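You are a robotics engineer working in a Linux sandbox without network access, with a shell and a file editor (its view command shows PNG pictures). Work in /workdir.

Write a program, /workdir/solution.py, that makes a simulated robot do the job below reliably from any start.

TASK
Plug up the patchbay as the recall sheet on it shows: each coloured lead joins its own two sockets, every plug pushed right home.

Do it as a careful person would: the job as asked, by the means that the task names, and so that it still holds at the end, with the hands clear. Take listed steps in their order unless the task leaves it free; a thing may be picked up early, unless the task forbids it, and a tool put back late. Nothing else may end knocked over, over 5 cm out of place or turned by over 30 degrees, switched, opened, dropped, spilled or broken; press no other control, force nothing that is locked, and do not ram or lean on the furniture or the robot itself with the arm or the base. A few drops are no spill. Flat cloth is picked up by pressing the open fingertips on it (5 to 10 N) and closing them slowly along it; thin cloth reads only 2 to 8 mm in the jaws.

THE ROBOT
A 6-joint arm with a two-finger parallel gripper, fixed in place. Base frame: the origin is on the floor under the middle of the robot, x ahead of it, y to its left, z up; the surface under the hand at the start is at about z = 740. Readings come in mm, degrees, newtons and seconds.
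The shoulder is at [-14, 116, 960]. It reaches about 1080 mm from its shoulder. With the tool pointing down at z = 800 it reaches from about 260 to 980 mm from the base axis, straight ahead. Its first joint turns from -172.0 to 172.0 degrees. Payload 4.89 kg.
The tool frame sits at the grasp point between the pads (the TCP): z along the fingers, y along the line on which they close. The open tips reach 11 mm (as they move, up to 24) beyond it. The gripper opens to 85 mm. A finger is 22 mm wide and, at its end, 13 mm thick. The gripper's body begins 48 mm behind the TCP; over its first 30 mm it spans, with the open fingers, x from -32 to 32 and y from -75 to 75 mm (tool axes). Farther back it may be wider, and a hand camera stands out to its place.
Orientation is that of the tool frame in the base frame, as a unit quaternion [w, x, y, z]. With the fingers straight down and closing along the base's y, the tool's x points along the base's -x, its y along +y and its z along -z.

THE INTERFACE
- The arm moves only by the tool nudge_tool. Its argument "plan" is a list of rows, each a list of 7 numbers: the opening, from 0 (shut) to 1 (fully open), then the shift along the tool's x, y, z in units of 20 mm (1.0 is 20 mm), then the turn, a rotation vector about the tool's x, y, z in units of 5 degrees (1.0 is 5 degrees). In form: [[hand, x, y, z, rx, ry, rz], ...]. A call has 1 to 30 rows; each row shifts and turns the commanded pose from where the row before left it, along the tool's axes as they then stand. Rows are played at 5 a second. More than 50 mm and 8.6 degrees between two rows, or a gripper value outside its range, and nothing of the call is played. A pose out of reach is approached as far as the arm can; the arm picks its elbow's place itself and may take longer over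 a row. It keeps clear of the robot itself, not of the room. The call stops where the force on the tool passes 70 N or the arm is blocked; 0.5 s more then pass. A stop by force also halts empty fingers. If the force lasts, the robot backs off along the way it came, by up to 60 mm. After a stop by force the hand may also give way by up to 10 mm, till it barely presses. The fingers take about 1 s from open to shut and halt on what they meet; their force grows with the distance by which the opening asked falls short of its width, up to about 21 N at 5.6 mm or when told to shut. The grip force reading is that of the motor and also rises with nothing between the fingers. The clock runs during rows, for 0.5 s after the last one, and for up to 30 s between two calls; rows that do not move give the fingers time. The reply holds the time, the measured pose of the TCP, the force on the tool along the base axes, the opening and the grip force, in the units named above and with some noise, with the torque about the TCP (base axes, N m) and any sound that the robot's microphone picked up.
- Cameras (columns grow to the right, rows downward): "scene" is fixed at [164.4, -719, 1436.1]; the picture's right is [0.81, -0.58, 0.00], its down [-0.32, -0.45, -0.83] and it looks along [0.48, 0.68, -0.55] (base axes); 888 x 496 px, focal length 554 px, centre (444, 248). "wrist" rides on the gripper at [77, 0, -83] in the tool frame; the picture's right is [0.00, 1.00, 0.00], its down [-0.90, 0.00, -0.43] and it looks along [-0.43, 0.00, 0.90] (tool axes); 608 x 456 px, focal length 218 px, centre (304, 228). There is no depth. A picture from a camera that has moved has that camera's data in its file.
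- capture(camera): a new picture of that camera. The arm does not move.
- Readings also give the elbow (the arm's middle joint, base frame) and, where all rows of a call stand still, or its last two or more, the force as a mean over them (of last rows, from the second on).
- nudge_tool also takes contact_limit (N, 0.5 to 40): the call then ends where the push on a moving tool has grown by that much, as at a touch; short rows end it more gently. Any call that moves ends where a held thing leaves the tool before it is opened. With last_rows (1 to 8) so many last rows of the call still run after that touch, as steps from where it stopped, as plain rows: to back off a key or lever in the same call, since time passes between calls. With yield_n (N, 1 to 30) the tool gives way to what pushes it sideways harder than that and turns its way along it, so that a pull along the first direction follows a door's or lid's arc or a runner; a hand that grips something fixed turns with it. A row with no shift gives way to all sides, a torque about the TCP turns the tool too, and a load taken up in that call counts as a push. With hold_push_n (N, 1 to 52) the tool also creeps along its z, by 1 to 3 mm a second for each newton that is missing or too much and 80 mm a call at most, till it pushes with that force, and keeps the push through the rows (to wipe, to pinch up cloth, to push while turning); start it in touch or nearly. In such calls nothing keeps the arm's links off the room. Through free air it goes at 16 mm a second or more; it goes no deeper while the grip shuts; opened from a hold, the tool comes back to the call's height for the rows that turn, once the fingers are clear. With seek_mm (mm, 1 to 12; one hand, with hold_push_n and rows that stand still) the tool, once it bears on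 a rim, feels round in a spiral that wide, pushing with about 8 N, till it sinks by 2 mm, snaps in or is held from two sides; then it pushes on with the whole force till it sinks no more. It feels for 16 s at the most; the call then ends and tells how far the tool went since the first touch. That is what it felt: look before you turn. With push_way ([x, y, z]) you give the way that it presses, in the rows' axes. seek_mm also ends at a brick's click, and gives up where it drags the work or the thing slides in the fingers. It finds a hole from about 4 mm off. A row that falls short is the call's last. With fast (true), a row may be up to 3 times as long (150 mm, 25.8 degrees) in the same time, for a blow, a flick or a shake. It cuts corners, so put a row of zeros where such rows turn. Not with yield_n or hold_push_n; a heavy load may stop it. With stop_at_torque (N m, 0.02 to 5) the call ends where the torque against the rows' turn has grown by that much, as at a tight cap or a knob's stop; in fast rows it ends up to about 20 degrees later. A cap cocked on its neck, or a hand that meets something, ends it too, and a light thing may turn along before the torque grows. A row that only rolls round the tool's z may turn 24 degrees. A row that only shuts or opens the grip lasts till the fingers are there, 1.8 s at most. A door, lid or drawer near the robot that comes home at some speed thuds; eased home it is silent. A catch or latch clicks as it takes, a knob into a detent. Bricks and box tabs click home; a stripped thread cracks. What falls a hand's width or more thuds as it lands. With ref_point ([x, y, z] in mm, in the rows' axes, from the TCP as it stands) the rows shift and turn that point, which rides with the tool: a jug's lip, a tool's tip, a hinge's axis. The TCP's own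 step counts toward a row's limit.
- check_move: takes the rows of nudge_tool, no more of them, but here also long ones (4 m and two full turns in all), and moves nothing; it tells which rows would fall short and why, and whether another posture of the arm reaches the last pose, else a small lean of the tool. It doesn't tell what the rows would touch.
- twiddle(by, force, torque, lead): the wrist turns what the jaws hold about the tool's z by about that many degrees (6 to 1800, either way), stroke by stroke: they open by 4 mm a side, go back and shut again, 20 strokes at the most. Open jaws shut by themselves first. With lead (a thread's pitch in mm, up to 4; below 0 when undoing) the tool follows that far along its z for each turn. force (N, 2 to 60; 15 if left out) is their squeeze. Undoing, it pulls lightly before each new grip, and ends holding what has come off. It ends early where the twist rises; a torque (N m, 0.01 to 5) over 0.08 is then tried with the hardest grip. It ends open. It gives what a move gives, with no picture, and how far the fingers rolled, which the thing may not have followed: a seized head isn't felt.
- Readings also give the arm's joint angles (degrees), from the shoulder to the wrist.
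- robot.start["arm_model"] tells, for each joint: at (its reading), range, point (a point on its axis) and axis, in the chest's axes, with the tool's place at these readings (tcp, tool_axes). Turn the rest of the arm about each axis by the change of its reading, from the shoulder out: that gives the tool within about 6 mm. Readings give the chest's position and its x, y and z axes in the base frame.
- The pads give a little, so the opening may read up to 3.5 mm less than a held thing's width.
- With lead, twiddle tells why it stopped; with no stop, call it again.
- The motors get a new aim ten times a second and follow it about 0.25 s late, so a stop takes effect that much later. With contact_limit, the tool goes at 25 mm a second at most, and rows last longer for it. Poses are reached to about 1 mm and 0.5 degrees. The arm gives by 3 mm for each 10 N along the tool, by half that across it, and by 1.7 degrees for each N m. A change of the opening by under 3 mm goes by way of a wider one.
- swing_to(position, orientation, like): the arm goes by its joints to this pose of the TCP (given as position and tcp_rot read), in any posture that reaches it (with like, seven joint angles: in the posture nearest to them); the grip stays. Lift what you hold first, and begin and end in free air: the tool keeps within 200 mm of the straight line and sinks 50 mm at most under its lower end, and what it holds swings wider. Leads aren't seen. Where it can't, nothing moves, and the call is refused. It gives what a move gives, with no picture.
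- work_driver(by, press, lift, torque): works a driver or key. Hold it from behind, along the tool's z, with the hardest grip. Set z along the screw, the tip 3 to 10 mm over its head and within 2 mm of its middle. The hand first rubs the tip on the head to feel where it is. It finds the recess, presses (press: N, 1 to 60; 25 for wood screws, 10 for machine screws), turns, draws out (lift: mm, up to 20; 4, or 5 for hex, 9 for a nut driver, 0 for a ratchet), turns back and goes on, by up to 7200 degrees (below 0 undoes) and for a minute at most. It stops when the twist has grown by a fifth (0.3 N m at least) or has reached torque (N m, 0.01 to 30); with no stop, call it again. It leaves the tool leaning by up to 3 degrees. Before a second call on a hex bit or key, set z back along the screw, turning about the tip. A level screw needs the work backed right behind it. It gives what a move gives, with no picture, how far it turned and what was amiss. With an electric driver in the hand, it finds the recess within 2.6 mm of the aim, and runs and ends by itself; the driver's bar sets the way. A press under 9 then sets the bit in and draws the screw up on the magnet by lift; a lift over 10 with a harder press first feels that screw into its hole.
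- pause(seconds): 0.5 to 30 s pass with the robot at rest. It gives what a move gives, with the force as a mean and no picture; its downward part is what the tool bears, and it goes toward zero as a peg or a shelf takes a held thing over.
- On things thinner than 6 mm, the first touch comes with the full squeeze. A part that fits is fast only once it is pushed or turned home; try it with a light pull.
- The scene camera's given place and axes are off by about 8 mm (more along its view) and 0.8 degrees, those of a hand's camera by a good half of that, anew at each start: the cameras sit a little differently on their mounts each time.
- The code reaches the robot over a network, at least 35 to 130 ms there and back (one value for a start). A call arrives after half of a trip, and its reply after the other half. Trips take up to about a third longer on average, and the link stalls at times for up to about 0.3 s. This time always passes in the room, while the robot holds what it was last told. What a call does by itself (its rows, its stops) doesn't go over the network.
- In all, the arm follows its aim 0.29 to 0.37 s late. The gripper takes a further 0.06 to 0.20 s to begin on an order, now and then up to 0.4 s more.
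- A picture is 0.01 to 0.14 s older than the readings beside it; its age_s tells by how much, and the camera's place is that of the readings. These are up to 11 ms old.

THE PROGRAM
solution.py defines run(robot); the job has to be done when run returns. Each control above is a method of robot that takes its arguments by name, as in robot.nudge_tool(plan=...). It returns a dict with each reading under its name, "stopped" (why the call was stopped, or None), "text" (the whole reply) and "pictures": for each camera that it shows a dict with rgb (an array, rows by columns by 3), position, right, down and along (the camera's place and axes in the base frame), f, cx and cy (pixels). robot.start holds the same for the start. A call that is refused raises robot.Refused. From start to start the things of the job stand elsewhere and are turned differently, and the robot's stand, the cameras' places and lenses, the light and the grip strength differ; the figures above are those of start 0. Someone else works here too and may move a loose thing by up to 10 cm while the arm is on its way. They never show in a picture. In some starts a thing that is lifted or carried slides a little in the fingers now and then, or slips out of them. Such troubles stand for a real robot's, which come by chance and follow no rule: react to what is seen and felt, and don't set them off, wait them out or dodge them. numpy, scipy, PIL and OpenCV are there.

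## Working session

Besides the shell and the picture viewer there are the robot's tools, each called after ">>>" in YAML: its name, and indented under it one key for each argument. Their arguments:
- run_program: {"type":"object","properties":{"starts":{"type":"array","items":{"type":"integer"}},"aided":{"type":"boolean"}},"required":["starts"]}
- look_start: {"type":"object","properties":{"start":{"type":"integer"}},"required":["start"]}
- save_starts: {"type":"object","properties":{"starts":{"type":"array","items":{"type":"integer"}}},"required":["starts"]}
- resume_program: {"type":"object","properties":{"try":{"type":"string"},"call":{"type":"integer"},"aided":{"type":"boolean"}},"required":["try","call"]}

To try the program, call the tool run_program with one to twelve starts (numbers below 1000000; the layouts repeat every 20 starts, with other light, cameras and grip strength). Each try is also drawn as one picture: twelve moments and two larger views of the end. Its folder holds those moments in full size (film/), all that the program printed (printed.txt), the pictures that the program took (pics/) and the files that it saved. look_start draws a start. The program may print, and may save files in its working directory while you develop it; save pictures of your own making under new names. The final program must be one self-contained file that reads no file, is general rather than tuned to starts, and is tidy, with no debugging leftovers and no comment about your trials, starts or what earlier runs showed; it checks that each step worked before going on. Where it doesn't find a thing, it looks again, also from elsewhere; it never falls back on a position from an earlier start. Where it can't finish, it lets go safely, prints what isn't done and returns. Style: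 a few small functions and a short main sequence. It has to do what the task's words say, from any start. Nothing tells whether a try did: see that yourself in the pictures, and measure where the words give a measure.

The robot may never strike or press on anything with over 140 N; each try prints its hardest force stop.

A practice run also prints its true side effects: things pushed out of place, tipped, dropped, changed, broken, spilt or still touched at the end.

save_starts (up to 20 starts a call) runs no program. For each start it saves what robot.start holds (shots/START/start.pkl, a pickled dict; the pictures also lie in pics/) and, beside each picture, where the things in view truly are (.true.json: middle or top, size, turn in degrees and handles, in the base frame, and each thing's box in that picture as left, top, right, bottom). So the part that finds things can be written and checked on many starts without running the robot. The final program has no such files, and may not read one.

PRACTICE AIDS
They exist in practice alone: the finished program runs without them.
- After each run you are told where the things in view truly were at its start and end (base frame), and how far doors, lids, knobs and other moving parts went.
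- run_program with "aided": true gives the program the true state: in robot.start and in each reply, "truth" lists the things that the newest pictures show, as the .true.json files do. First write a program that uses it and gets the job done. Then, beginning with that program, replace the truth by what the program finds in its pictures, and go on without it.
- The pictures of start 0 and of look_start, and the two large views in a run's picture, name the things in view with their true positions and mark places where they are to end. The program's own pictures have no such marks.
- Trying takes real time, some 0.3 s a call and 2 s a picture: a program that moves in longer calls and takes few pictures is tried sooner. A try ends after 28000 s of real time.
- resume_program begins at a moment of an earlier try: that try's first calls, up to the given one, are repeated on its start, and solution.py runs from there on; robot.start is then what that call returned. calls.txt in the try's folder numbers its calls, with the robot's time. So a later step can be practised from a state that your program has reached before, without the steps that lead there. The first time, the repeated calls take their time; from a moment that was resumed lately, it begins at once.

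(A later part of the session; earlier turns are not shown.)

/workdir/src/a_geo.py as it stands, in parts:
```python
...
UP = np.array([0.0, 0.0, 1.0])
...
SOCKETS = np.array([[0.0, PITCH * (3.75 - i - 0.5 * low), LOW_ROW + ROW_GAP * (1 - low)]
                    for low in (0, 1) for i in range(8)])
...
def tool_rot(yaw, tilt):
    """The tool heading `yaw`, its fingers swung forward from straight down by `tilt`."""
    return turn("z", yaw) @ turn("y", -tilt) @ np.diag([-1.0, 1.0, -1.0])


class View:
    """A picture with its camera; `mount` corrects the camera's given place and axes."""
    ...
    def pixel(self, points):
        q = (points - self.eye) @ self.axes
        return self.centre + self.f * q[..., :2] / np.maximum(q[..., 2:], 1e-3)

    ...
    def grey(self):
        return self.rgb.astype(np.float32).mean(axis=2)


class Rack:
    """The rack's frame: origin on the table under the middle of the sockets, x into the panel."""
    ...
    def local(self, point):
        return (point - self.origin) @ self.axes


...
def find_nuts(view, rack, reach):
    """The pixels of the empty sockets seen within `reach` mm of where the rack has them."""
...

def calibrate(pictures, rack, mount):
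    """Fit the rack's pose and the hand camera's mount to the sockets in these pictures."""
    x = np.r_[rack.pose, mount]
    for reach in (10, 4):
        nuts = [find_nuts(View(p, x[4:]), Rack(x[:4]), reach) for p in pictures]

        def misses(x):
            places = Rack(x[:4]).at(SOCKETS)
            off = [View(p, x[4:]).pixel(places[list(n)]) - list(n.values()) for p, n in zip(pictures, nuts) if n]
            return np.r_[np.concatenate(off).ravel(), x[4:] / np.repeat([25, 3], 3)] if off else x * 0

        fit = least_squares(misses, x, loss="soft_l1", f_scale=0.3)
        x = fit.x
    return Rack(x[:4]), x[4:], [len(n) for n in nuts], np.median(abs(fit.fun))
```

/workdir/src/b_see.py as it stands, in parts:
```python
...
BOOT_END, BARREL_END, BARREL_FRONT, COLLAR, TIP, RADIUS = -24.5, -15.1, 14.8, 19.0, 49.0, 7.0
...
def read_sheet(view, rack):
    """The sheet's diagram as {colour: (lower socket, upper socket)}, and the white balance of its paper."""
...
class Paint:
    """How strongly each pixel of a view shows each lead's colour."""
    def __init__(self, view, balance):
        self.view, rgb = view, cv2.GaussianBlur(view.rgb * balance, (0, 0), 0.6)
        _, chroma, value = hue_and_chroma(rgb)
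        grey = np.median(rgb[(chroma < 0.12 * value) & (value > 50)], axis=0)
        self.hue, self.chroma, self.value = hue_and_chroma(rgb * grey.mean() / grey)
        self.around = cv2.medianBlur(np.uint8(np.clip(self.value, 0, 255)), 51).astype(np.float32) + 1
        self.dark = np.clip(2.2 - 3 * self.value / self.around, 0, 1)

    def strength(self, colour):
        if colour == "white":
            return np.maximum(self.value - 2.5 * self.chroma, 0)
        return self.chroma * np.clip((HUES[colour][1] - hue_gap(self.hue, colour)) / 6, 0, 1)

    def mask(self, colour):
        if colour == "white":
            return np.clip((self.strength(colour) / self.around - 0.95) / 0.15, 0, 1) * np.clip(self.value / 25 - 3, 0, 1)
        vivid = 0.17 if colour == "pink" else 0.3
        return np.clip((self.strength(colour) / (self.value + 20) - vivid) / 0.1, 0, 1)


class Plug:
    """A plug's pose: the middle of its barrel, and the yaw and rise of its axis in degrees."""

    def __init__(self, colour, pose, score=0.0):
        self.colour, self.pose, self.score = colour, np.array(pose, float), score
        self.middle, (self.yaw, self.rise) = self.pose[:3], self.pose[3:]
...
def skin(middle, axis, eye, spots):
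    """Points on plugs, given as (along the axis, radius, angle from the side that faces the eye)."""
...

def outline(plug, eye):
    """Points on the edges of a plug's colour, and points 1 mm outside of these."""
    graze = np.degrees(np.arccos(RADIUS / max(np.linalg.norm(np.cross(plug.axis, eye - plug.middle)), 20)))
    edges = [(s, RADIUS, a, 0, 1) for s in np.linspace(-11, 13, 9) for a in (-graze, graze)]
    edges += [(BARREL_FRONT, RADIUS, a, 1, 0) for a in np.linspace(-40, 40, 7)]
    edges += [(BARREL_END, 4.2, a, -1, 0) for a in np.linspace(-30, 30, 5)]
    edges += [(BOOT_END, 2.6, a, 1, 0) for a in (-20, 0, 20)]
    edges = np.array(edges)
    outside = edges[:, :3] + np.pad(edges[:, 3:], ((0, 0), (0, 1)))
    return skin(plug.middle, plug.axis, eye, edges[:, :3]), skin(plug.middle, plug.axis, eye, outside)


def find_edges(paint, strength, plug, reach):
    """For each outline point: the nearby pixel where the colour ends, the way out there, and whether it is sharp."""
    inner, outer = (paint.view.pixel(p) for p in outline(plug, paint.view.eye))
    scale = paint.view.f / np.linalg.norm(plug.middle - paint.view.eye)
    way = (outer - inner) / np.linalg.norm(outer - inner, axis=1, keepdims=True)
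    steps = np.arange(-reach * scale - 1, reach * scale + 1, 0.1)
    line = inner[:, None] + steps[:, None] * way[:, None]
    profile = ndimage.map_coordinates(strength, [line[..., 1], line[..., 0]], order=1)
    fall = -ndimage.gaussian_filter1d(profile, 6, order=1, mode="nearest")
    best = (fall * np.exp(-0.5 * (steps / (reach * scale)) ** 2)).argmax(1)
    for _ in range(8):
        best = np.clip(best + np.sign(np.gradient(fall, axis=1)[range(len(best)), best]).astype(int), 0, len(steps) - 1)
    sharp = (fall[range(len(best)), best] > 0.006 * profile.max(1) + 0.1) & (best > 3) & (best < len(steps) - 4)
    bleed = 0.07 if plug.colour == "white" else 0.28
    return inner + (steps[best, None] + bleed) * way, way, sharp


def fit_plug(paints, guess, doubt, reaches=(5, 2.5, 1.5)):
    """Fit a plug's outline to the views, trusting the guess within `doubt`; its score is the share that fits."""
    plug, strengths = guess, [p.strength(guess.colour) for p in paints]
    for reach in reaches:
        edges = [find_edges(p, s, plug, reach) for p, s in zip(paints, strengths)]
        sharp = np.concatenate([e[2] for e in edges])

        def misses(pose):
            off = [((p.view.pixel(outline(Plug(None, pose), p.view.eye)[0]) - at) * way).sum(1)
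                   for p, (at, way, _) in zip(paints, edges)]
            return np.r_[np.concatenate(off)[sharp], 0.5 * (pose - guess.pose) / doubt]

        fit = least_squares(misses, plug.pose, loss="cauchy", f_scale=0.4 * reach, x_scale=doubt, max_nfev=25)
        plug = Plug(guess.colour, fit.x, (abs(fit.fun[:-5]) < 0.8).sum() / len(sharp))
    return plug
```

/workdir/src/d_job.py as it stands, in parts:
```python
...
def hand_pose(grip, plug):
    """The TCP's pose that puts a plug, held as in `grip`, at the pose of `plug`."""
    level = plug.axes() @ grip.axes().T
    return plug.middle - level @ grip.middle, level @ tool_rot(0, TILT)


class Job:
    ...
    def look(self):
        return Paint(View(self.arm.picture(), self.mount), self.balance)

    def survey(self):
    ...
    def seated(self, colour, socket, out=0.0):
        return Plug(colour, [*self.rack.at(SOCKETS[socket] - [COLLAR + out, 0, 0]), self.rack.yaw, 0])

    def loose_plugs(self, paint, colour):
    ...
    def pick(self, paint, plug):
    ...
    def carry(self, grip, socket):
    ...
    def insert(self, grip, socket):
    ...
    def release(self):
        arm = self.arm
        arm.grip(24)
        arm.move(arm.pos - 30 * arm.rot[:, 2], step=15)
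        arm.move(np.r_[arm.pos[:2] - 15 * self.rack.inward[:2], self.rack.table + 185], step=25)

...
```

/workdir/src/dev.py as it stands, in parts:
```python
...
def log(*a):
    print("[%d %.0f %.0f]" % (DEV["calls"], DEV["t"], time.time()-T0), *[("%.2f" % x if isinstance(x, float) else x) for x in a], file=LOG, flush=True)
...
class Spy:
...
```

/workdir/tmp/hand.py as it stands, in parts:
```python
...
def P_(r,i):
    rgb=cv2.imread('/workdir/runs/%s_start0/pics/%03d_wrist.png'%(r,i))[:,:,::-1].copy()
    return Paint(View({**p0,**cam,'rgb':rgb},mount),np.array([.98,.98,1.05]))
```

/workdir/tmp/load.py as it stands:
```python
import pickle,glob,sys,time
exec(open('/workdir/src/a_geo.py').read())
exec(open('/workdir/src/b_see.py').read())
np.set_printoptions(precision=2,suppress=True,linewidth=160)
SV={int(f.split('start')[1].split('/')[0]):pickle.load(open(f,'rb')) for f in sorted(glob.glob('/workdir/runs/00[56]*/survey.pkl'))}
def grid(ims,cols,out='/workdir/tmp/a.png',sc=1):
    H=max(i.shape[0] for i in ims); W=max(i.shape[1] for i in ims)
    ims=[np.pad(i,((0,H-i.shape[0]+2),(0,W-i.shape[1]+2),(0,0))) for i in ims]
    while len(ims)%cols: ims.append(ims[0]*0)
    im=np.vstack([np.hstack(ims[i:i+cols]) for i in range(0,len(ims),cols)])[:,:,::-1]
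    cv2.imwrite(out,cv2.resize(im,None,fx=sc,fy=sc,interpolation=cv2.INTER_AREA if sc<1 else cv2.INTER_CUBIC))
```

View /workdir/tmp/a.png

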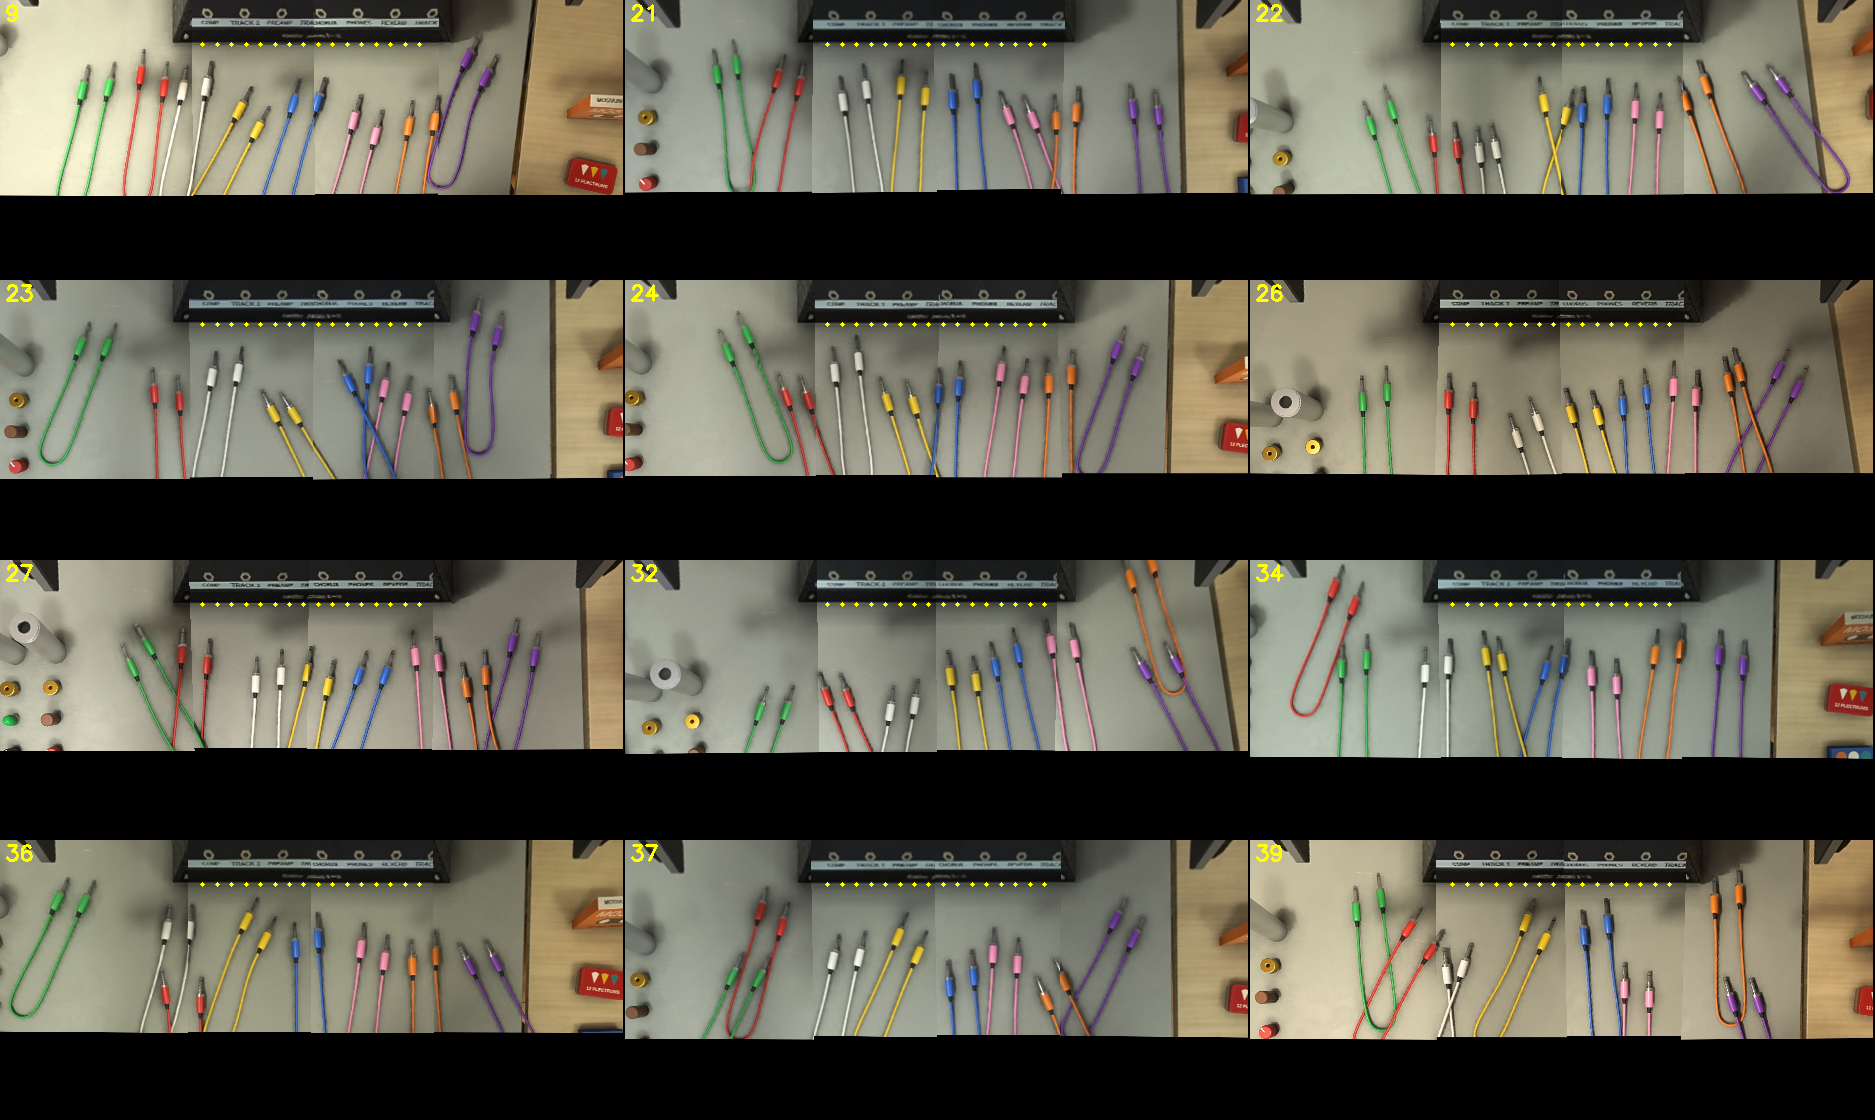

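```bash
cd /workdir && cat > src/c_arm.py <<'E'


class Arm:
    """The arm's latest readings, and straight moves of the TCP in the base frame."""

    def __init__(self, robot):
        self.robot, self.opening = robot, 85.0
        self.note(robot.start)

    def note(self, reply):
        w, x, y, z = reply["tcp_rot"]
        self.reply, self.width = reply, reply["grip_width"]
        self.pos, self.rot = np.array(reply["position"]), Rotation.from_quat([x, y, z, w]).as_matrix()
        self.force = np.array(reply["ft_force"])
        return reply

    def follow(self, poses, step=30.0, still=0, **options):
        """Go straight from pose to pose in rows of at most `step` mm; False if the robot stopped the move."""
        rows, pos, rot = [], self.pos, self.rot
        for next_pos, next_rot in poses:
            twist = Rotation.from_matrix(rot.T @ next_rot).as_rotvec(degrees=True)
            shift = rot.T @ (next_pos - pos)
            count = int(np.ceil(max(np.linalg.norm(shift) / step, np.linalg.norm(twist) / 7, 1)))
            for i in range(count):
                along = Rotation.from_rotvec(-twist * i / count, degrees=True).apply(shift)
                rows.append([self.opening / 85, *(along / count / 20).tolist(), *(twist / count / 5).tolist()])
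            pos, rot = next_pos, next_rot
        rows += [[self.opening / 85, 0, 0, 0, 0, 0, 0]] * still
        return not any(self.note(self.robot.nudge_tool(plan=rows[i:i + 30], **options))["stopped"]
                       for i in range(0, len(rows), 30))

    def move(self, pos, rot=None, **options):
        return self.follow([(pos, self.rot if rot is None else rot)], **options)

    def settle(self, pos, rot):
        """Go to a pose and correct what the readings still show amiss."""
        for _ in range(4):
            self.move(pos, rot, step=10, still=1)
            if np.linalg.norm(self.pos - pos) < 0.6:
                break

    def grip(self, opening):
        self.opening = opening
        self.move(self.pos, still=1)

    def picture(self):
        return self.robot.capture(camera="wrist")["pictures"]["wrist"]
E
cat > tmp/main.py <<'E'
def top(job,y,tag):
    job.arm.move(job.rack.at([-200,y,260]),tool_rot(job.rack.yaw,5),step=45,still=1)
    p=job.look(); cv2.imwrite(tag+'.png',p.view.rgb[:,:,::-1]); return p
def fetch(job,c,y,tag):
    p=top(job,y,tag); pl=job.loose_plugs(p,c)
    log(tag,[(job.rack.local(q.middle).round(),float(q.yaw)) for q in pl]); return p,pl
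def shot(job,tag):
    r=job.arm.robot.capture(camera='scene'); cv2.imwrite(tag+'.png',r['pictures']['scene']['rgb'][:,:,::-1])
    log(tag,job.rack.local(job.arm.pos),[(job.rack.local(np.array(t['centre'])).round(),t.get('yaw'),t.get('tilt')) for t in r['truth'] if t['name']=='green jack plug'])
def rolled(job,g,socket,roll):
    arm,rack=job.arm,job.rack
    def at(out):
        t=job.seated(g.colour,socket,out); pos,rot=hand_pose(g,t); Q=Rotation.from_rotvec(t.axis*roll,degrees=True).as_matrix()
        return t.middle+Q@(pos-t.middle),Q@rot
    arm.move(np.r_[arm.pos[:2],rack.table+170],step=20)
    pos,rot=at(55); arm.move(pos+rack.at([0,-15,90])-rack.origin,rot,step=20); arm.move(pos,rot,step=15); arm.settle(*at(35)); job.look()
    ok=arm.move(*at(20),step=1.5,contact_limit=8); log('enter',ok,arm.pos-at(0)[0],arm.force)
    ok=arm.move(*at(-5),step=1.5,contact_limit=16,still=2); log('rolled',ok,arm.pos-at(0)[0],arm.force); cv2.imwrite('e.png',job.look().view.rgb[:,:,::-1]); shot(job,'roll')
    arm.grip(20); log('open',arm.force,arm.width); arm.move(arm.pos-30*arm.rot[:,2],step=15); arm.move(arm.pos+90*UP)
def run(robot):
    job = Job(Spy(robot)); arm=job.arm
    job.survey(); rack=job.rack
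    p,pl=fetch(job,'white',130,'a')
    g=job.pick(p,min(pl,key=lambda q:q.middle[1])); job.carry(g,2); job.see_grip=lambda g:g; job.insert(g,2); job.release(); job.plugged[2]='white'
    p,pl=fetch(job,'red',240,'b'); g=job.pick(p,min(pl,key=lambda q:q.middle[1])); rolled(job,g,10,30); job.plugged[10]='red'
    p,pl=fetch(job,'green',330,'c'); g=job.pick(p,min(pl,key=lambda q:q.middle[1]))
    def pose(x,y,z,yaw): return hand_pose(g,Plug(None,[*rack.at([x,y,z]),rack.yaw+yaw,0]))
    arm.move(arm.pos+200*UP,step=25)
    ys=-100
    for i,(xh,dy,psi) in enumerate([(-100,60,0),(-100,120,0),(-100,60,-45),(-220,150,0),(-100,-150,0),(-100,-150,-90),(-100,-220,0),(-100,0,-90)]):
        arm.move(np.r_[arm.pos[:2]-30*rack.inward[:2],rack.table+480],step=30)
        arm.move(*pose(xh,ys+dy,460,psi),step=25,still=3); shot(job,'h%d'%i)
        arm.follow([pose(-80,ys,160,0),pose(-55,ys,112,0)],step=20,still=1); shot(job,'l%d'%i)
E
cat src/a_geo.py src/b_see.py src/c_arm.py src/d_job.py src/dev.py tmp/main.py > solution.py
```

```text
(no output)
```

>>> run_program:
  starts: [0,21]
  aided: true

```text
start 0: the program crashed; ended at 32 s after 18 calls; force stops 0; side effects: none; picture: runs/009_start0/film.png
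truly, at the start (base frame, mm): green patch lead middle [644.0, 296.0, 743.0]; green jack plug middle [772.0, 333.0, 747.0], turned -84.0 degrees; green jack plug middle [793.0, 291.0, 747.0], turned -84.0 degrees; red patch lead middle [574.0, 190.0, 743.0]; red jack plug middle [719.0, 221.0, 747.0], turned -86.0 degrees; red jack plug middle [706.0, 176.0, 747.0], turned -86.0 degrees; white patch lead middle [580.0, 95.0, 743.0]; white jack plug middle [713.0, 99.0, 747.0], turned -98.0 degrees; white jack plug middle [723.0, 53.0, 747.0], turned -98.0 degrees; yellow patch lead middle [587.0, 7.0, 743.0]; yellow jack plug middle [735.0, 7.0, 747.0], turned -98.0 degrees; yellow jack plug middle [713.0, -34.0, 747.0], turned -98.0 degrees; blue patch lead middle [573.0, -94.0, 743.0]; blue jack plug middle [706.0, -96.0, 747.0], turned -101.0 degrees; blue jack plug middle [713.0, -142.0, 747.0], turned -101.0 degrees; pink patch lead middle [593.0, -206.0, 743.0]
truly, at the end (base frame, mm): green patch lead middle [644.0, 296.0, 743.0]; green jack plug middle [793.0, 291.0, 747.0], turned -84.0 degrees; red patch lead middle [574.0, 190.0, 743.0]; red jack plug middle [719.0, 221.0, 747.0], turned -86.0 degrees; red jack plug middle [706.0, 176.0, 747.0], turned -86.0 degrees; white patch lead middle [580.0, 95.0, 743.0]; white jack plug middle [713.0, 99.0, 747.0], turned -98.0 degrees; white jack plug middle [723.0, 53.0, 747.0], turned -98.0 degrees; yellow patch lead middle [587.0, 7.0, 743.0]; yellow jack plug middle [735.0, 7.0, 747.0], turned -98.0 degrees; yellow jack plug middle [713.0, -34.0, 747.0], turned -98.0 degrees; blue patch lead middle [573.0, -94.0, 743.0]; blue jack plug middle [706.0, -96.0, 747.0], turned -101.0 degrees; blue jack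 plug middle [713.0, -142.0, 747.0], turned -101.0 degrees; pink patch lead middle [593.0, -206.0, 743.0]; pink jack plug middle [741.0, -197.0, 747.0], turned -95.0 degrees
Traceback (most recent call last):
  File "solution.py", line 538, in run
    g=job.pick(p,min(pl,key=lambda q:q.middle[1])); job.carry(g,2); job.see_grip=lambda g:g; job.insert(g,2); job.release(); job.plugged[2]='white'
  File "solution.py", line 418, in pick
    arm.settle(pos + 18 * UP, rot, 0.8)
    ~~~~~~~~~~^^^^^^^^^^^^^^^^^^^^^^^^^
TypeError: Arm.settle() takes 3 positional arguments but 4 were given

start 21: the program crashed; ended at 29 s after 18 calls; force stops 0; side effects: none; picture: runs/009_start21/film.png
truly, at the start (base frame, mm): green patch lead middle [534.0, 254.0, 745.0]; green jack plug middle [664.0, 288.0, 747.0], turned -82.0 degrees; green jack plug middle [680.0, 253.0, 747.0], turned -83.0 degrees; red patch lead middle [512.0, 193.0, 745.0]; red jack plug middle [654.0, 176.0, 747.0], turned -109.0 degrees; red jack plug middle [640.0, 139.0, 747.0], turned -103.0 degrees; white patch lead middle [484.0, 24.0, 743.0]; white jack plug middle [612.0, 62.0, 747.0], turned -83.0 degrees; white jack plug middle [632.0, 20.0, 747.0], turned -83.0 degrees; yellow patch lead middle [490.0, -51.0, 743.0]; yellow jack plug middle [638.0, -43.0, 747.0], turned -95.0 degrees; yellow jack plug middle [619.0, -86.0, 747.0], turned -95.0 degrees; blue patch lead middle [481.0, -164.0, 743.0]; blue jack plug middle [611.0, -136.0, 747.0], turned -88.0 degrees; blue jack plug middle [628.0, -179.0, 747.0], turned -88.0 degrees; pink patch lead middle [444.0, -295.0, 744.0]
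truly, at the end (base frame, mm): green patch lead middle [534.0, 254.0, 745.0]; green jack plug middle [664.0, 288.0, 747.0], turned -82.0 degrees; green jack plug middle [680.0, 253.0, 747.0], turned -83.0 degrees; red patch lead middle [512.0, 193.0, 745.0]; red jack plug middle [654.0, 176.0, 747.0], turned -109.0 degrees; red jack plug middle [640.0, 139.0, 747.0], turned -103.0 degrees; white patch lead middle [484.0, 24.0, 743.0]; white jack plug middle [612.0, 62.0, 747.0], turned -83.0 degrees; white jack plug middle [632.0, 20.0, 747.0], turned -83.0 degrees; yellow patch lead middle [490.0, -51.0, 743.0]; yellow jack plug middle [638.0, -43.0, 747.0], turned -95.0 degrees; yellow jack plug middle [619.0, -86.0, 747.0], turned -95.0 degrees; blue patch lead middle [481.0, -164.0, 743.0]; blue jack plug middle [611.0, -136.0, 747.0], turned -88.0 degrees; blue jack plug middle [628.0, -179.0, 747.0], turned -88.0 degrees; pink patch lead middle [444.0, -295.0, 744.0]
Traceback (most recent call last):
  File "solution.py", line 538, in run
    g=job.pick(p,min(pl,key=lambda q:q.middle[1])); job.carry(g,2); job.see_grip=lambda g:g; job.insert(g,2); job.release(); job.plugged[2]='white'
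  File "solution.py", line 418, in pick
    arm.settle(pos + 18 * UP, rot, 0.8)
    ~~~~~~~~~~^^^^^^^^^^^^^^^^^^^^^^^^^
TypeError: Arm.settle() takes 3 positional arguments but 4 were given
```

```bash
cd /workdir; cat runs/009_start0/log.txt runs/009_start21/log.txt | cut -c1-220
```

```text
[12 19 25] rack [816.7 -44.2 739.9   1.1] [-2.8  0.2  3.3 -0.4  0.2 -0.2] [16, 16, 15, 15] 0.02
[14 24 30] a [(array([-104.,  103.,    7.]), -4.0), (array([-111.,  147.,    7.]), -12.0)]
[16 28 35] hover [(array([-103.,  102.,    7.]), np.float64(-4.0), np.float32(0.97))]
[16 28 35] fit [-102.   101.4    4. ] [-7.9  1.5] 1.00
[18 32 39] fit2 [-103.7  101.5    7. ] [-8.3 -0.4] 0.95 T err [-0.1  0.6 -0.3] yaw -0.3 tilt 90
[12 16 24] rack [ 701.7 -108.8  739.6   -1.3] [ 1.   5.8  3.2  0.2  0.3 -0.3] [16, 15, 14, 15] 0.05
[14 22 30] a [(array([-105.,  167.,    7.]), 4.0), (array([-84., 125.,   7.]), 4.0)]
[16 25 34] hover [(array([-84., 125.,   7.]), np.float64(4.0), np.float32(0.98))]
[16 25 34] fit [-81.9 125.9   4.3] [7.1 2.2] 1.00
[18 29 38] fit2 [-84.  125.7   8.1] [ 6.6 -0.5] 0.88 T err [0.4 0.1 0.6] yaw -0.4 tilt 90
```

```bash
cd /workdir && sed -i 's/arm.settle(pos + 18 \* UP, rot, 0.8)/arm.move(pos + 14 * UP, rot)/' src/d_job.py && cat src/a_geo.py src/b_see.py src/c_arm.py src/d_job.py src/dev.py tmp/main.py > solution.py
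```

```text
(no output)
```

>>> run_program:
  starts: [0]
  aided: true

```text
start 0: the program ran to its end; ended at 210 s after 107 calls; force stops 0; side effects: patch green b is still touched; picture: runs/010_start0/film.png
truly, at the start (base frame, mm): green patch lead middle [644.0, 296.0, 743.0]; green jack plug middle [772.0, 333.0, 747.0], turned -84.0 degrees; green jack plug middle [793.0, 291.0, 747.0], turned -84.0 degrees; red patch lead middle [574.0, 190.0, 743.0]; red jack plug middle [719.0, 221.0, 747.0], turned -86.0 degrees; red jack plug middle [706.0, 176.0, 747.0], turned -86.0 degrees; white patch lead middle [580.0, 95.0, 743.0]; white jack plug middle [713.0, 99.0, 747.0], turned -98.0 degrees; white jack plug middle [723.0, 53.0, 747.0], turned -98.0 degrees; yellow patch lead middle [587.0, 7.0, 743.0]; yellow jack plug middle [735.0, 7.0, 747.0], turned -98.0 degrees; yellow jack plug middle [713.0, -34.0, 747.0], turned -98.0 degrees; blue patch lead middle [573.0, -94.0, 743.0]; blue jack plug middle [706.0, -96.0, 747.0], turned -101.0 degrees; blue jack plug middle [713.0, -142.0, 747.0], turned -101.0 degrees; pink patch lead middle [593.0, -206.0, 743.0]
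truly, at the end (base frame, mm): green patch lead middle [625.0, -153.0, 784.0]; green jack plug middle [736.0, -110.0, 747.0], turned -89.0 degrees; green jack plug middle [775.0, -144.0, 853.0], turned -89.0 degrees; red patch lead middle [652.0, 61.0, 762.0]; red jack plug middle [726.0, 218.0, 747.0], turned -34.0 degrees; red jack plug middle [800.0, 20.0, 802.0], turned -89.0 degrees; white patch lead middle [672.0, 42.0, 773.0]; white jack plug middle [768.0, 141.0, 747.0], turned -60.0 degrees; white jack plug middle [808.0, 46.0, 852.0], turned -89.0 degrees; yellow patch lead middle [587.0, 9.0, 743.0]; yellow jack plug middle [735.0, 7.0, 747.0], turned -98.0 degrees; yellow jack plug middle [714.0, -30.0, 747.0], turned -97.0 degrees; blue patch lead middle [575.0, -95.0, 743.0]; blue jack plug middle [710.0, -95.0, 747.0], turned -96.0 degrees; blue jack plug middle [714.0, -141.0, 747.0], turned -100.0 degrees; pink patch lead middle [594.0, -200.0, 743.0]
```

```bash
cd /workdir; cat runs/010_start0/log.txt | cut -c1-220
```

```text
[12 19 26] rack [816.6 -44.2 739.8   1. ] [-2.7  0.2  3.2 -0.3  0.1 -0.2] [16, 16, 16, 15] 0.03
[14 24 33] a [(array([-103.,  101.,    7.]), -12.0), (array([-112.,  149.,    7.]), -4.0)]
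[16 28 38] hover [(array([-105.,  101.,    7.]), np.float64(-12.0), np.float32(0.97))]
[16 28 38] fit [-103.6  101.3    6.8] [-8.2  0.1] 1.00
[18 32 42] fit2 [-103.9  101.4    7.2] [-8.3 -0.7] 0.95 T err [-0.3  0.6 -0.1] yaw -0.3 tilt 90
[20 36 46] down False [-1.2 -1.3 -1.6] [ 0.2 -0.2  0.4]
[22 39 49] shut 14.60 [-1.4 -1.5 -0.6] [0.5 0.9 0.6]
[23 42 55] lifted [-0.4  0.   0.2] 14.60
[24 43 58] carried [ 0.2 -0.4 -1.1] 14.60
[27 49 72] enter True [-20.1  -0.7   0.4] [-0.3  0.6 -0.6]
[28 54 85]    HEARD snap
[28 54 85] push [ 1.3 -0.6 -0.7] [0.4 0.3 0. ] snap stopped in row 19: the force on the tool changed by as much as was asked; the commanded pose now lies on the row's line, as far along as the tool got
[33 60 93] b [(array([-105.,  267.,    7.]), 4.0), (array([-118.,  222.,    7.]), 4.0)]
[35 63 97] hover [(array([-119.,  223.,    7.]), np.float64(4.0), np.float32(1.0))]
[35 63 97] fit [-117.   222.4    4.4] [4.1 3.1] 0.97
[37 66 100] fit2 [-118.8  222.2    7.7] [3.9 0.1] 1.00 T err [-0.   0.8  0.4] yaw -0.1 tilt 90
[39 70 103] down False [-0.  -0.8 -1.9] [0.3 0.  0.9]
[41 72 106] shut 13.80 [-0.2 -0.7 -0.8] [-1.  -1.1 -0.2]
[50 89 151] enter True [-19.7  -0.3  -0.4] [-2.  -0.9  0.5]
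[51 92 161] rolled False [-8.3 -0.5 -0.9] [ 2.4 -0.7 -0.7]
[53 92 166] roll [-32.6  54.8  78.6] [(array([-38., 378.,   7.]), -84.0, 90), (array([-18., 336.,   7.]), -84.0, 90)]
[54 94 169] open [ 0.  -4.4 -4.1] 18.60
[58 99 177] c [(array([-50., 377.,   7.]), 4.0), (array([-31., 335.,   7.]), 4.0)]
[60 102 181] hover [(array([-30., 335.,   7.]), np.float64(4.0), np.float32(1.0))]
[60 102 181] fit [-29.5 335.4   6.3] [6.7 1.6] 0.95
[62 105 186] fit2 [-30.2 335.3   7.3] [ 6.8 -0.7] 1.00 T err [-0.4  1.  -0. ] yaw 0.8 tilt 90
[64 109 188] down False [-0.9  0.7 -1.5] [-1.1  0.2  1. ]
[66 112 191] shut 13.80 [-1.1  0.9 -0.6] [ 0.1  0.  -0.3]
[70 122 215] h0 [-105.8  -41.4  478.7] [(array([-180.,  -28.,   44.]), 80.0, 3), (array([-88., -41., 459.]), -89.0, 91)]
[72 127 233] l0 [-60.9 -99.8 131.2] [(array([-177.,   -9.,    8.]), -19.0, 83), (array([ -43., -100.,  111.]), -89.0, 91)]
[75 133 243] h1 [-106.4   19.9  479.8] [(array([-187.,   17.,   39.]), 83.0, 2), (array([-88.,  20., 460.]), -89.0, 94)]
[77 138 255] l1 [ -61.1 -103.3  131.6] [(array([-199.,   -8.,    8.]), -6.0, 81), (array([ -43., -103.,  112.]), -89.0, 94)]
[80 144 266] h2 [-105.   -36.1  480.3] [(array([-158.,    8.,   40.]), 36.0, 4), (array([-92., -48., 461.]), -134.0, 94)]
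[82 149 276] l2 [ -59.3 -101.2  133.6] [(array([-171.,   -7.,    7.]), -39.0, 88), (array([ -41., -101.,  114.]), -89.0, 94)]
[85 156 288] h3 [-225.4   49.8  480.3] [(array([-291.,   66.,   40.]), 79.0, 6), (array([-208.,   50.,  461.]), -89.0, 94)]
[87 161 299] l3 [ -62.5 -101.5  130.3] [(array([-296.,   33.,    8.]), 23.0, 91), (array([ -44., -101.,  111.]), -89.0, 94)]
[90 168 310] h4 [-106.  -250.7  479.9] [(array([-191., -243.,   39.]), 80.0, 2), (array([ -88., -251.,  460.]), -89.0, 94)]
[92 173 320] l4 [-59.1 -98.9 132.6] [(array([-185., -227.,    8.]), 176.0, 90), (array([-41., -99., 113.]), -89.0, 94)]
[95 180 332] h5 [-100.6 -244.7  479.2] [(array([-114., -144.,   39.]), -8.0, 4), (array([-100., -262.,  460.]), -179.0, 95)]
[97 185 341] l5 [-61.5 -99.9 131.2] [(array([-131., -121.,    7.]), -133.0, 90), (array([ -44., -100.,  112.]), -89.0, 94)]
[100 192 351] h6 [-105.4 -319.   479.6] [(array([-175., -293.,   39.]), 78.0, 6), (array([ -87., -319.,  460.]), -89.0, 95)]
[102 198 360] l6 [ -62.1 -100.3  131.5] [(array([-211., -287.,   12.]), 162.0, 93), (array([ -44., -100.,  112.]), -89.0, 95)]
[105 205 373] h7 [-98.8 -92.5 481.1] [(array([-139.,  -62.,   42.]), -14.0, 17), (array([ -99., -110.,  462.]), -179.0, 95)]
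[107 210 383] l7 [-61.1 -99.4 132.4] [(array([-91., -64.,   7.]), -91.0, 90), (array([-43., -99., 113.]), -89.0, 94)]
```

```bash
cd /workdir/runs/010_start0 && python3 - <<'E'
import cv2,numpy as np
a=cv2.imread('e.png'); b=cv2.resize(cv2.imread('roll.png')[130:330,380:646],(608,456),interpolation=cv2.INTER_CUBIC)
import glob
fs=sorted(glob.glob('pics/*wrist.png')); print(fs)
g=lambda im:np.uint8(255*(im/255.)**0.6)
i=[k for k,f in enumerate(fs) if np.array_equal(cv2.imread(f),a)][0]
cv2.imwrite('/workdir/tmp/a.png',np.hstack([g(cv2.imread(fs[i-1])),g(a),g(b)]))
ims=[cv2.imread('%s%d.png'%(t,i))[100:496,260:660] for t in 'l' for i in range(8)]
cv2.imwrite('/workdir/tmp/b.png',np.vstack([np.hstack(ims[:4]),np.hstack(ims[4:])]))
E
sed -n 44,56p calls.txt
```

```text
['pics/000_wrist.png', 'pics/002_wrist.png', 'pics/005_wrist.png', 'pics/007_wrist.png', 'pics/009_wrist.png', 'pics/012_wrist.png', 'pics/014_wrist.png', 'pics/017_wrist.png', 'pics/019_wrist.png', 'pics/022_wrist.png', 'pics/041_wrist.png', 'pics/044_wrist.png', 'pics/046_wrist.png', 'pics/061_wrist.png', 'pics/065_wrist.png', 'pics/072_wrist.png', 'pics/074_wrist.png', 'pics/077_wrist.png']
44 80.0 s nudge_tool
45 81.6 s nudge_tool
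46 82.8 s nudge_tool
47 84.1 s nudge_tool
48 85.3 s nudge_tool
49 85.4 s capture
50 88.6 s nudge_tool
51 91.7 s nudge_tool
52 91.8 s capture
53 92.0 s capture
54 93.7 s nudge_tool
55 94.9 s nudge_tool
56 96.5 s nudge_tool
```

View /workdir/tmp/a.png

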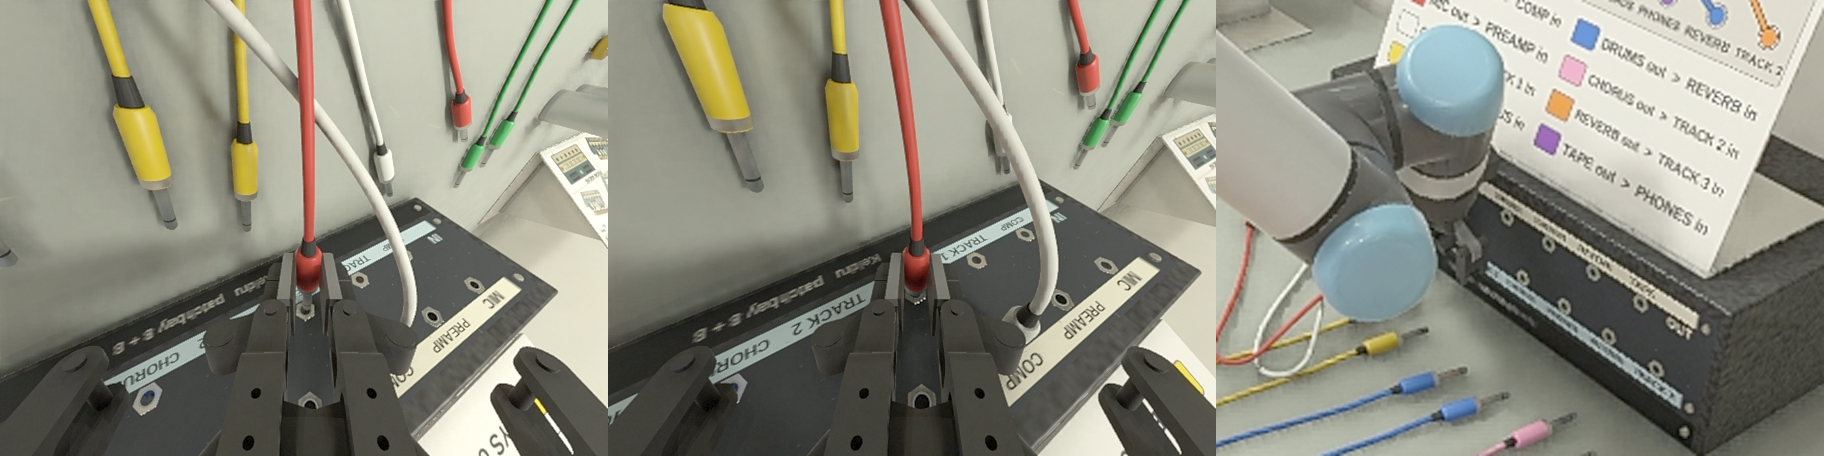

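View /workdir/tmp/b.png

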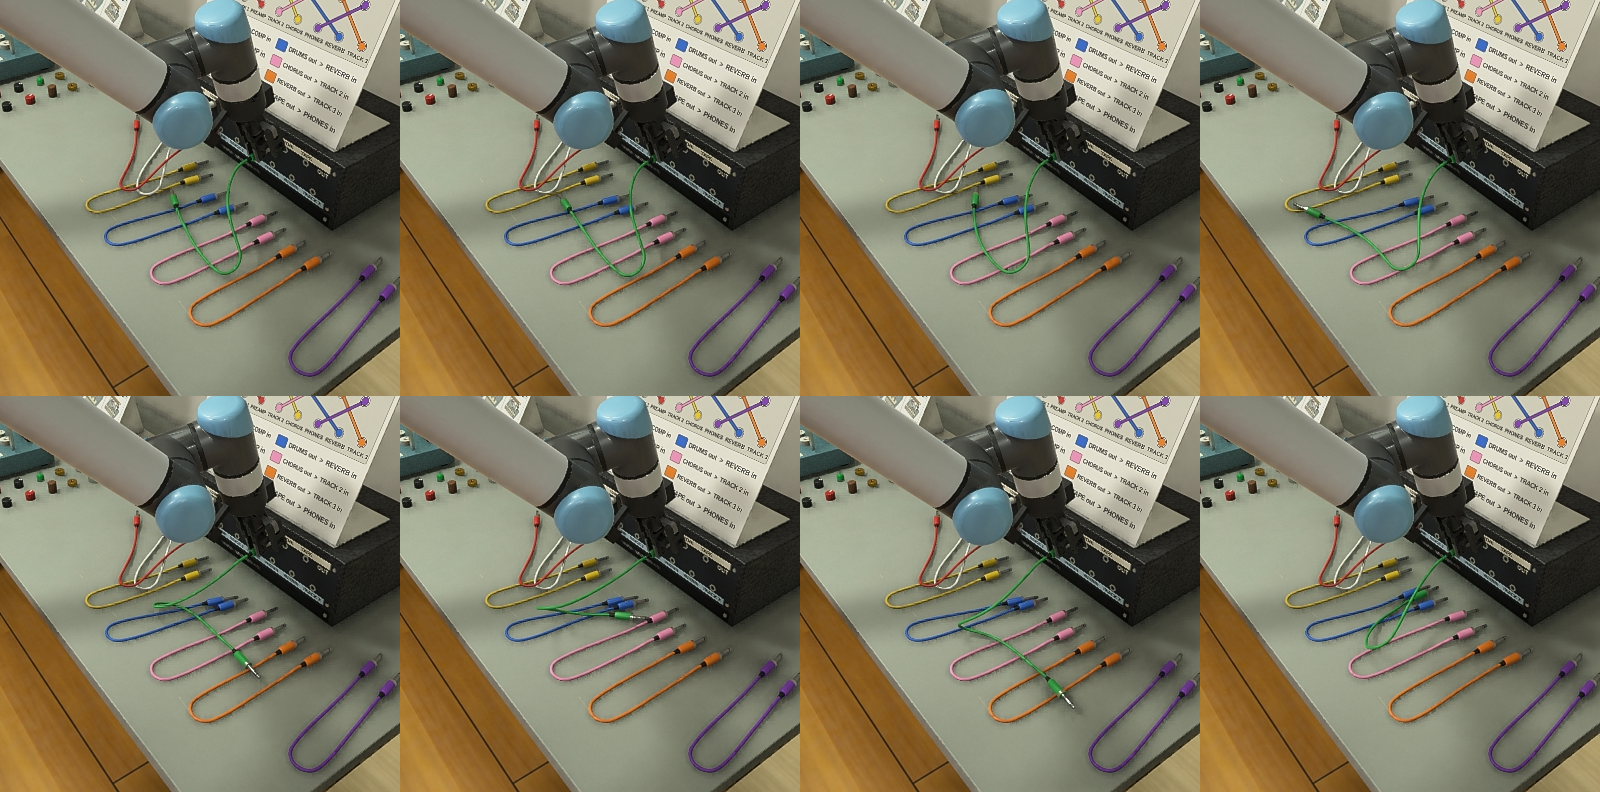

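```bash
cd /workdir && python3 - <<'E'
s=open('src/a_geo.py').read()
s=s.replace("import cv2\n","from functools import cache\n\nimport cv2\n",1)
old=s[s.index("def calibrate("):]
new='''def calibrate(pictures, rack, mount, doubt=(500, 500, 500, 100, 25, 25, 25, 3, 3, 3)):
    """Fit the rack's pose and the hand camera's mount to the sockets in these pictures; counts those seen."""
    x = guess = np.r_[rack.pose, mount]
    for reach in (10, 4):
        nuts = [find_nuts(View(p, x[4:]), Rack(x[:4]), reach) for p in pictures]

        def misses(x):
            places = Rack(x[:4]).at(SOCKETS)
            off = [View(p, x[4:]).pixel(places[list(n)]) - list(n.values()) for p, n in zip(pictures, nuts) if n]
            return np.concatenate([*map(np.ravel, off), (x - guess) / doubt])

        x = least_squares(misses, x, loss="soft_l1", f_scale=0.3).x
    return Rack(x[:4]), x[4:], min(map(len, nuts))
'''
s=s.replace(old,new)
open('src/a_geo.py','w').write(s)

s=open('src/b_see.py').read()
s=s.replace('''        self.dark = np.clip(2.2 - 3 * self.value / self.around, 0, 1)
''','''        self.dark = np.clip(2.2 - 3 * self.value / self.around, 0, 1)
        self.grey = grey.mean()
''')
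s=s.replace('''        return np.clip((self.strength(colour) / (self.value + 20) - vivid) / 0.1, 0, 1)
''','''        return np.clip((self.strength(colour) / (self.value + 20) - vivid) / 0.1, 0, 1)

    def bare(self, but=None):
        """Where nothing but the grey table shows, or the lead of that colour."""
        tinted = np.clip((self.chroma / (self.value + 20) - 0.15) / 0.1, 0, 1)
        bare = (1 - np.maximum(tinted, self.mask("white"))) * (self.value > 0.3 * self.grey)
        return (np.maximum(bare, cv2.dilate(self.mask(but), np.ones((5, 5)))) if but else bare).astype(np.float32)
''')
s=s.replace('''def fit_plug(paints, guess, doubt, reaches=(5, 2.5, 1.5)):
    """Fit a plug's outline to the views, trusting the guess within `doubt`; its score is the share that fits."""
    plug, strengths = guess, [p.strength(guess.colour) for p in paints]
    for reach in reaches:
        edges = [find_edges(p, s, plug, reach) for p, s in zip(paints, strengths)]
        sharp = np.concatenate([e[2] for e in edges])
''','''def fit_plug(paints, guess, doubt, sides=True):
    """Fit a plug's outline to the views, trusting the guess within `doubt`; its score is the share that fits."""
    plug, strengths = guess, [p.strength(guess.colour) for p in paints]
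    used = np.tile(sides | (EDGES[:, 3] != 0), len(paints))
    for reach in (5, 2.5, 1.5):
        edges = [find_edges(p, s, plug, reach) for p, s in zip(paints, strengths)]
        sharp = np.concatenate([e[2] for e in edges]) & used
''')
s=s.replace("(abs(fit.fun[:-5]) < 0.8).sum() / len(sharp))","(abs(fit.fun[:-5]) < 0.8).sum() / used.sum())")
old=s[s.index("def outline("):s.index("def find_edges(")]
new='''# Points on the edges of a plug's colour, as for skin(), each with its way out along and across the axis.
EDGES = np.array([(s, RADIUS, a, 0, 1) for s in np.linspace(-11, 13, 9) for a in (-90, 90)]
                 + [(BARREL_FRONT, RADIUS, a, 1, 0) for a in np.linspace(-40, 40, 7)]
                 + [(BARREL_END, 4.2, a, -1, 0) for a in np.linspace(-30, 30, 5)]
                 + [(BOOT_END, 2.6, a, 1, 0) for a in (-20, 0, 20)])


def outline(plug, eye):
    """The edge points of a plug as seen from `eye`, and points 1 mm outside of these."""
    graze = np.degrees(np.arccos(RADIUS / max(np.linalg.norm(np.cross(plug.axis, eye - plug.middle)), 20)))
    inside = np.column_stack([EDGES[:, :2], np.clip(EDGES[:, 2], -graze, graze)])
    outside = inside + np.pad(EDGES[:, 3:], ((0, 0), (0, 1)))
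    return skin(plug.middle, plug.axis, eye, inside), skin(plug.middle, plug.axis, eye, outside)


'''
s=s.replace(old,new)
open('src/b_see.py','w').write(s)
E
cat > /tmp/t.py <<'E'
exec(open('/workdir/tmp/hand.py').read())
for r,i,c,g,t in cases:
    f=fit_plug([P_(r,i)],Plug(c,g),np.array([1.5,.01,1.0,.01,10]),sides=False)
    print(r,i,c,np.array(g),f.pose,'%.2f'%f.score,t)
exec(open('/workdir/tmp/load.py').read())
ims=[]
for s in (21,26,39,9):
    D=SV[s]; rack=Rack(D['rack']); plan,bal=read_sheet(View(D['sheet']['pic'],D['mount']),rack)
    for k in ('top0','top3'):
        P=Paint(View(D[k]['pic'],D['mount']),bal); ims+=[P.view.rgb,np.uint8(255*np.dstack([P.bare()]*3))]
grid(ims,4,sc=0.7)
t=time.time(); print(calibrate([D['cal%d'%i]['pic'] for i in range(4)],rack,np.zeros(6))[1:],D['mount'],time.time()-t)
E
python3 /tmp/t.py
```

```text
007 34 green [  5.6   0.  -20.5   0.    0.5] [  6.    0.  -19.9  -0.    2. ] 1.00 true 5.0 -20.3 r1
007 61 red [  5.1   0.  -18.9   0.    0.2] [  5.2   0.  -19.   -0.   -0.1] 0.87 5.4 -18.7 r-1
007 128 white [  3.3   0.  -19.6   0.    0.1] [  2.9   0.  -19.5  -0.    4.2] 0.87 2.9 -19.7 r4
007 159 green [  6   0 -21   0   0] [  5.9   0.  -20.7  -0.    1. ] 1.00 4.9 -20.6 r1
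007 233 yellow [  6.2   0.  -19.8   0.   -0.3] [  6.4   0.  -19.5  -0.    1.2] 0.87 6.8 -20.1 r1
007 263 pink [  5.    0.  -20.6   0.    0. ] [  5.5   0.  -20.3  -0.    7.9] 1.00 
007 288 pink [  3.2   0.  -19.8   0.    0. ] [  2.8   0.  -20.7  -0.    7.7] 1.00 
007 431 pink [  5.8   0.  -20.3   0.    0. ] [  5.7   0.  -20.5  -0.    2.2] 1.00 
007 457 orange [  5.7   0.  -19.9   0.    0. ] [  6.    0.  -19.9  -0.    0.6] 0.87 
007 482 orange [  5.4   0.  -20.5   0.    0. ] [  6.1   0.  -20.1  -0.    1.5] 0.87 
007 508 purple [  5.3   0.  -19.5   0.    0. ] [  5.5   0.  -19.4  -0.    0.9] 0.93 
007 405 purple [  5.3   0.  -20.3   0.    0. ] [  5.4   0.  -20.   -0.    1.7] 1.00 
007 380 blue [  5.8   0.  -24.8   0.    0. ] [  6.3  -0.  -24.5  -0.  -10.1] 0.20 rot 38
007 355 blue [  4.4   0.  -24.9   0.    0. ] [  4.6  -0.  -24.8  -0.   -5. ] 0.13 lost
008 33 yellow [  5.7   0.  -19.6   0.    0. ] [  6.1   0.  -19.3  -0.    1. ] 0.93 6.0 -19.5 r0
008 86 yellow [  4.1   0.  -20.4   0.    0. ] [  3.8   0.  -20.5  -0.    1. ] 0.87 3.5 -20.8 r1
008 116 pink [  5.1   0.  -20.    0.    0. ] [  5.3   0.  -19.9  -0.   12.8] 0.93 
008 156 purple [  3.8   0.  -20.    0.    0. ] [  3.5   0.  -19.8  -0.    1.9] 0.87 
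(array([-6.35, -7.4 ,  6.07, -0.27, -0.28, -0.12]), 15) [-6.42 -7.38  6.13 -0.26 -0.28 -0.13] 3.0095419883728027
```

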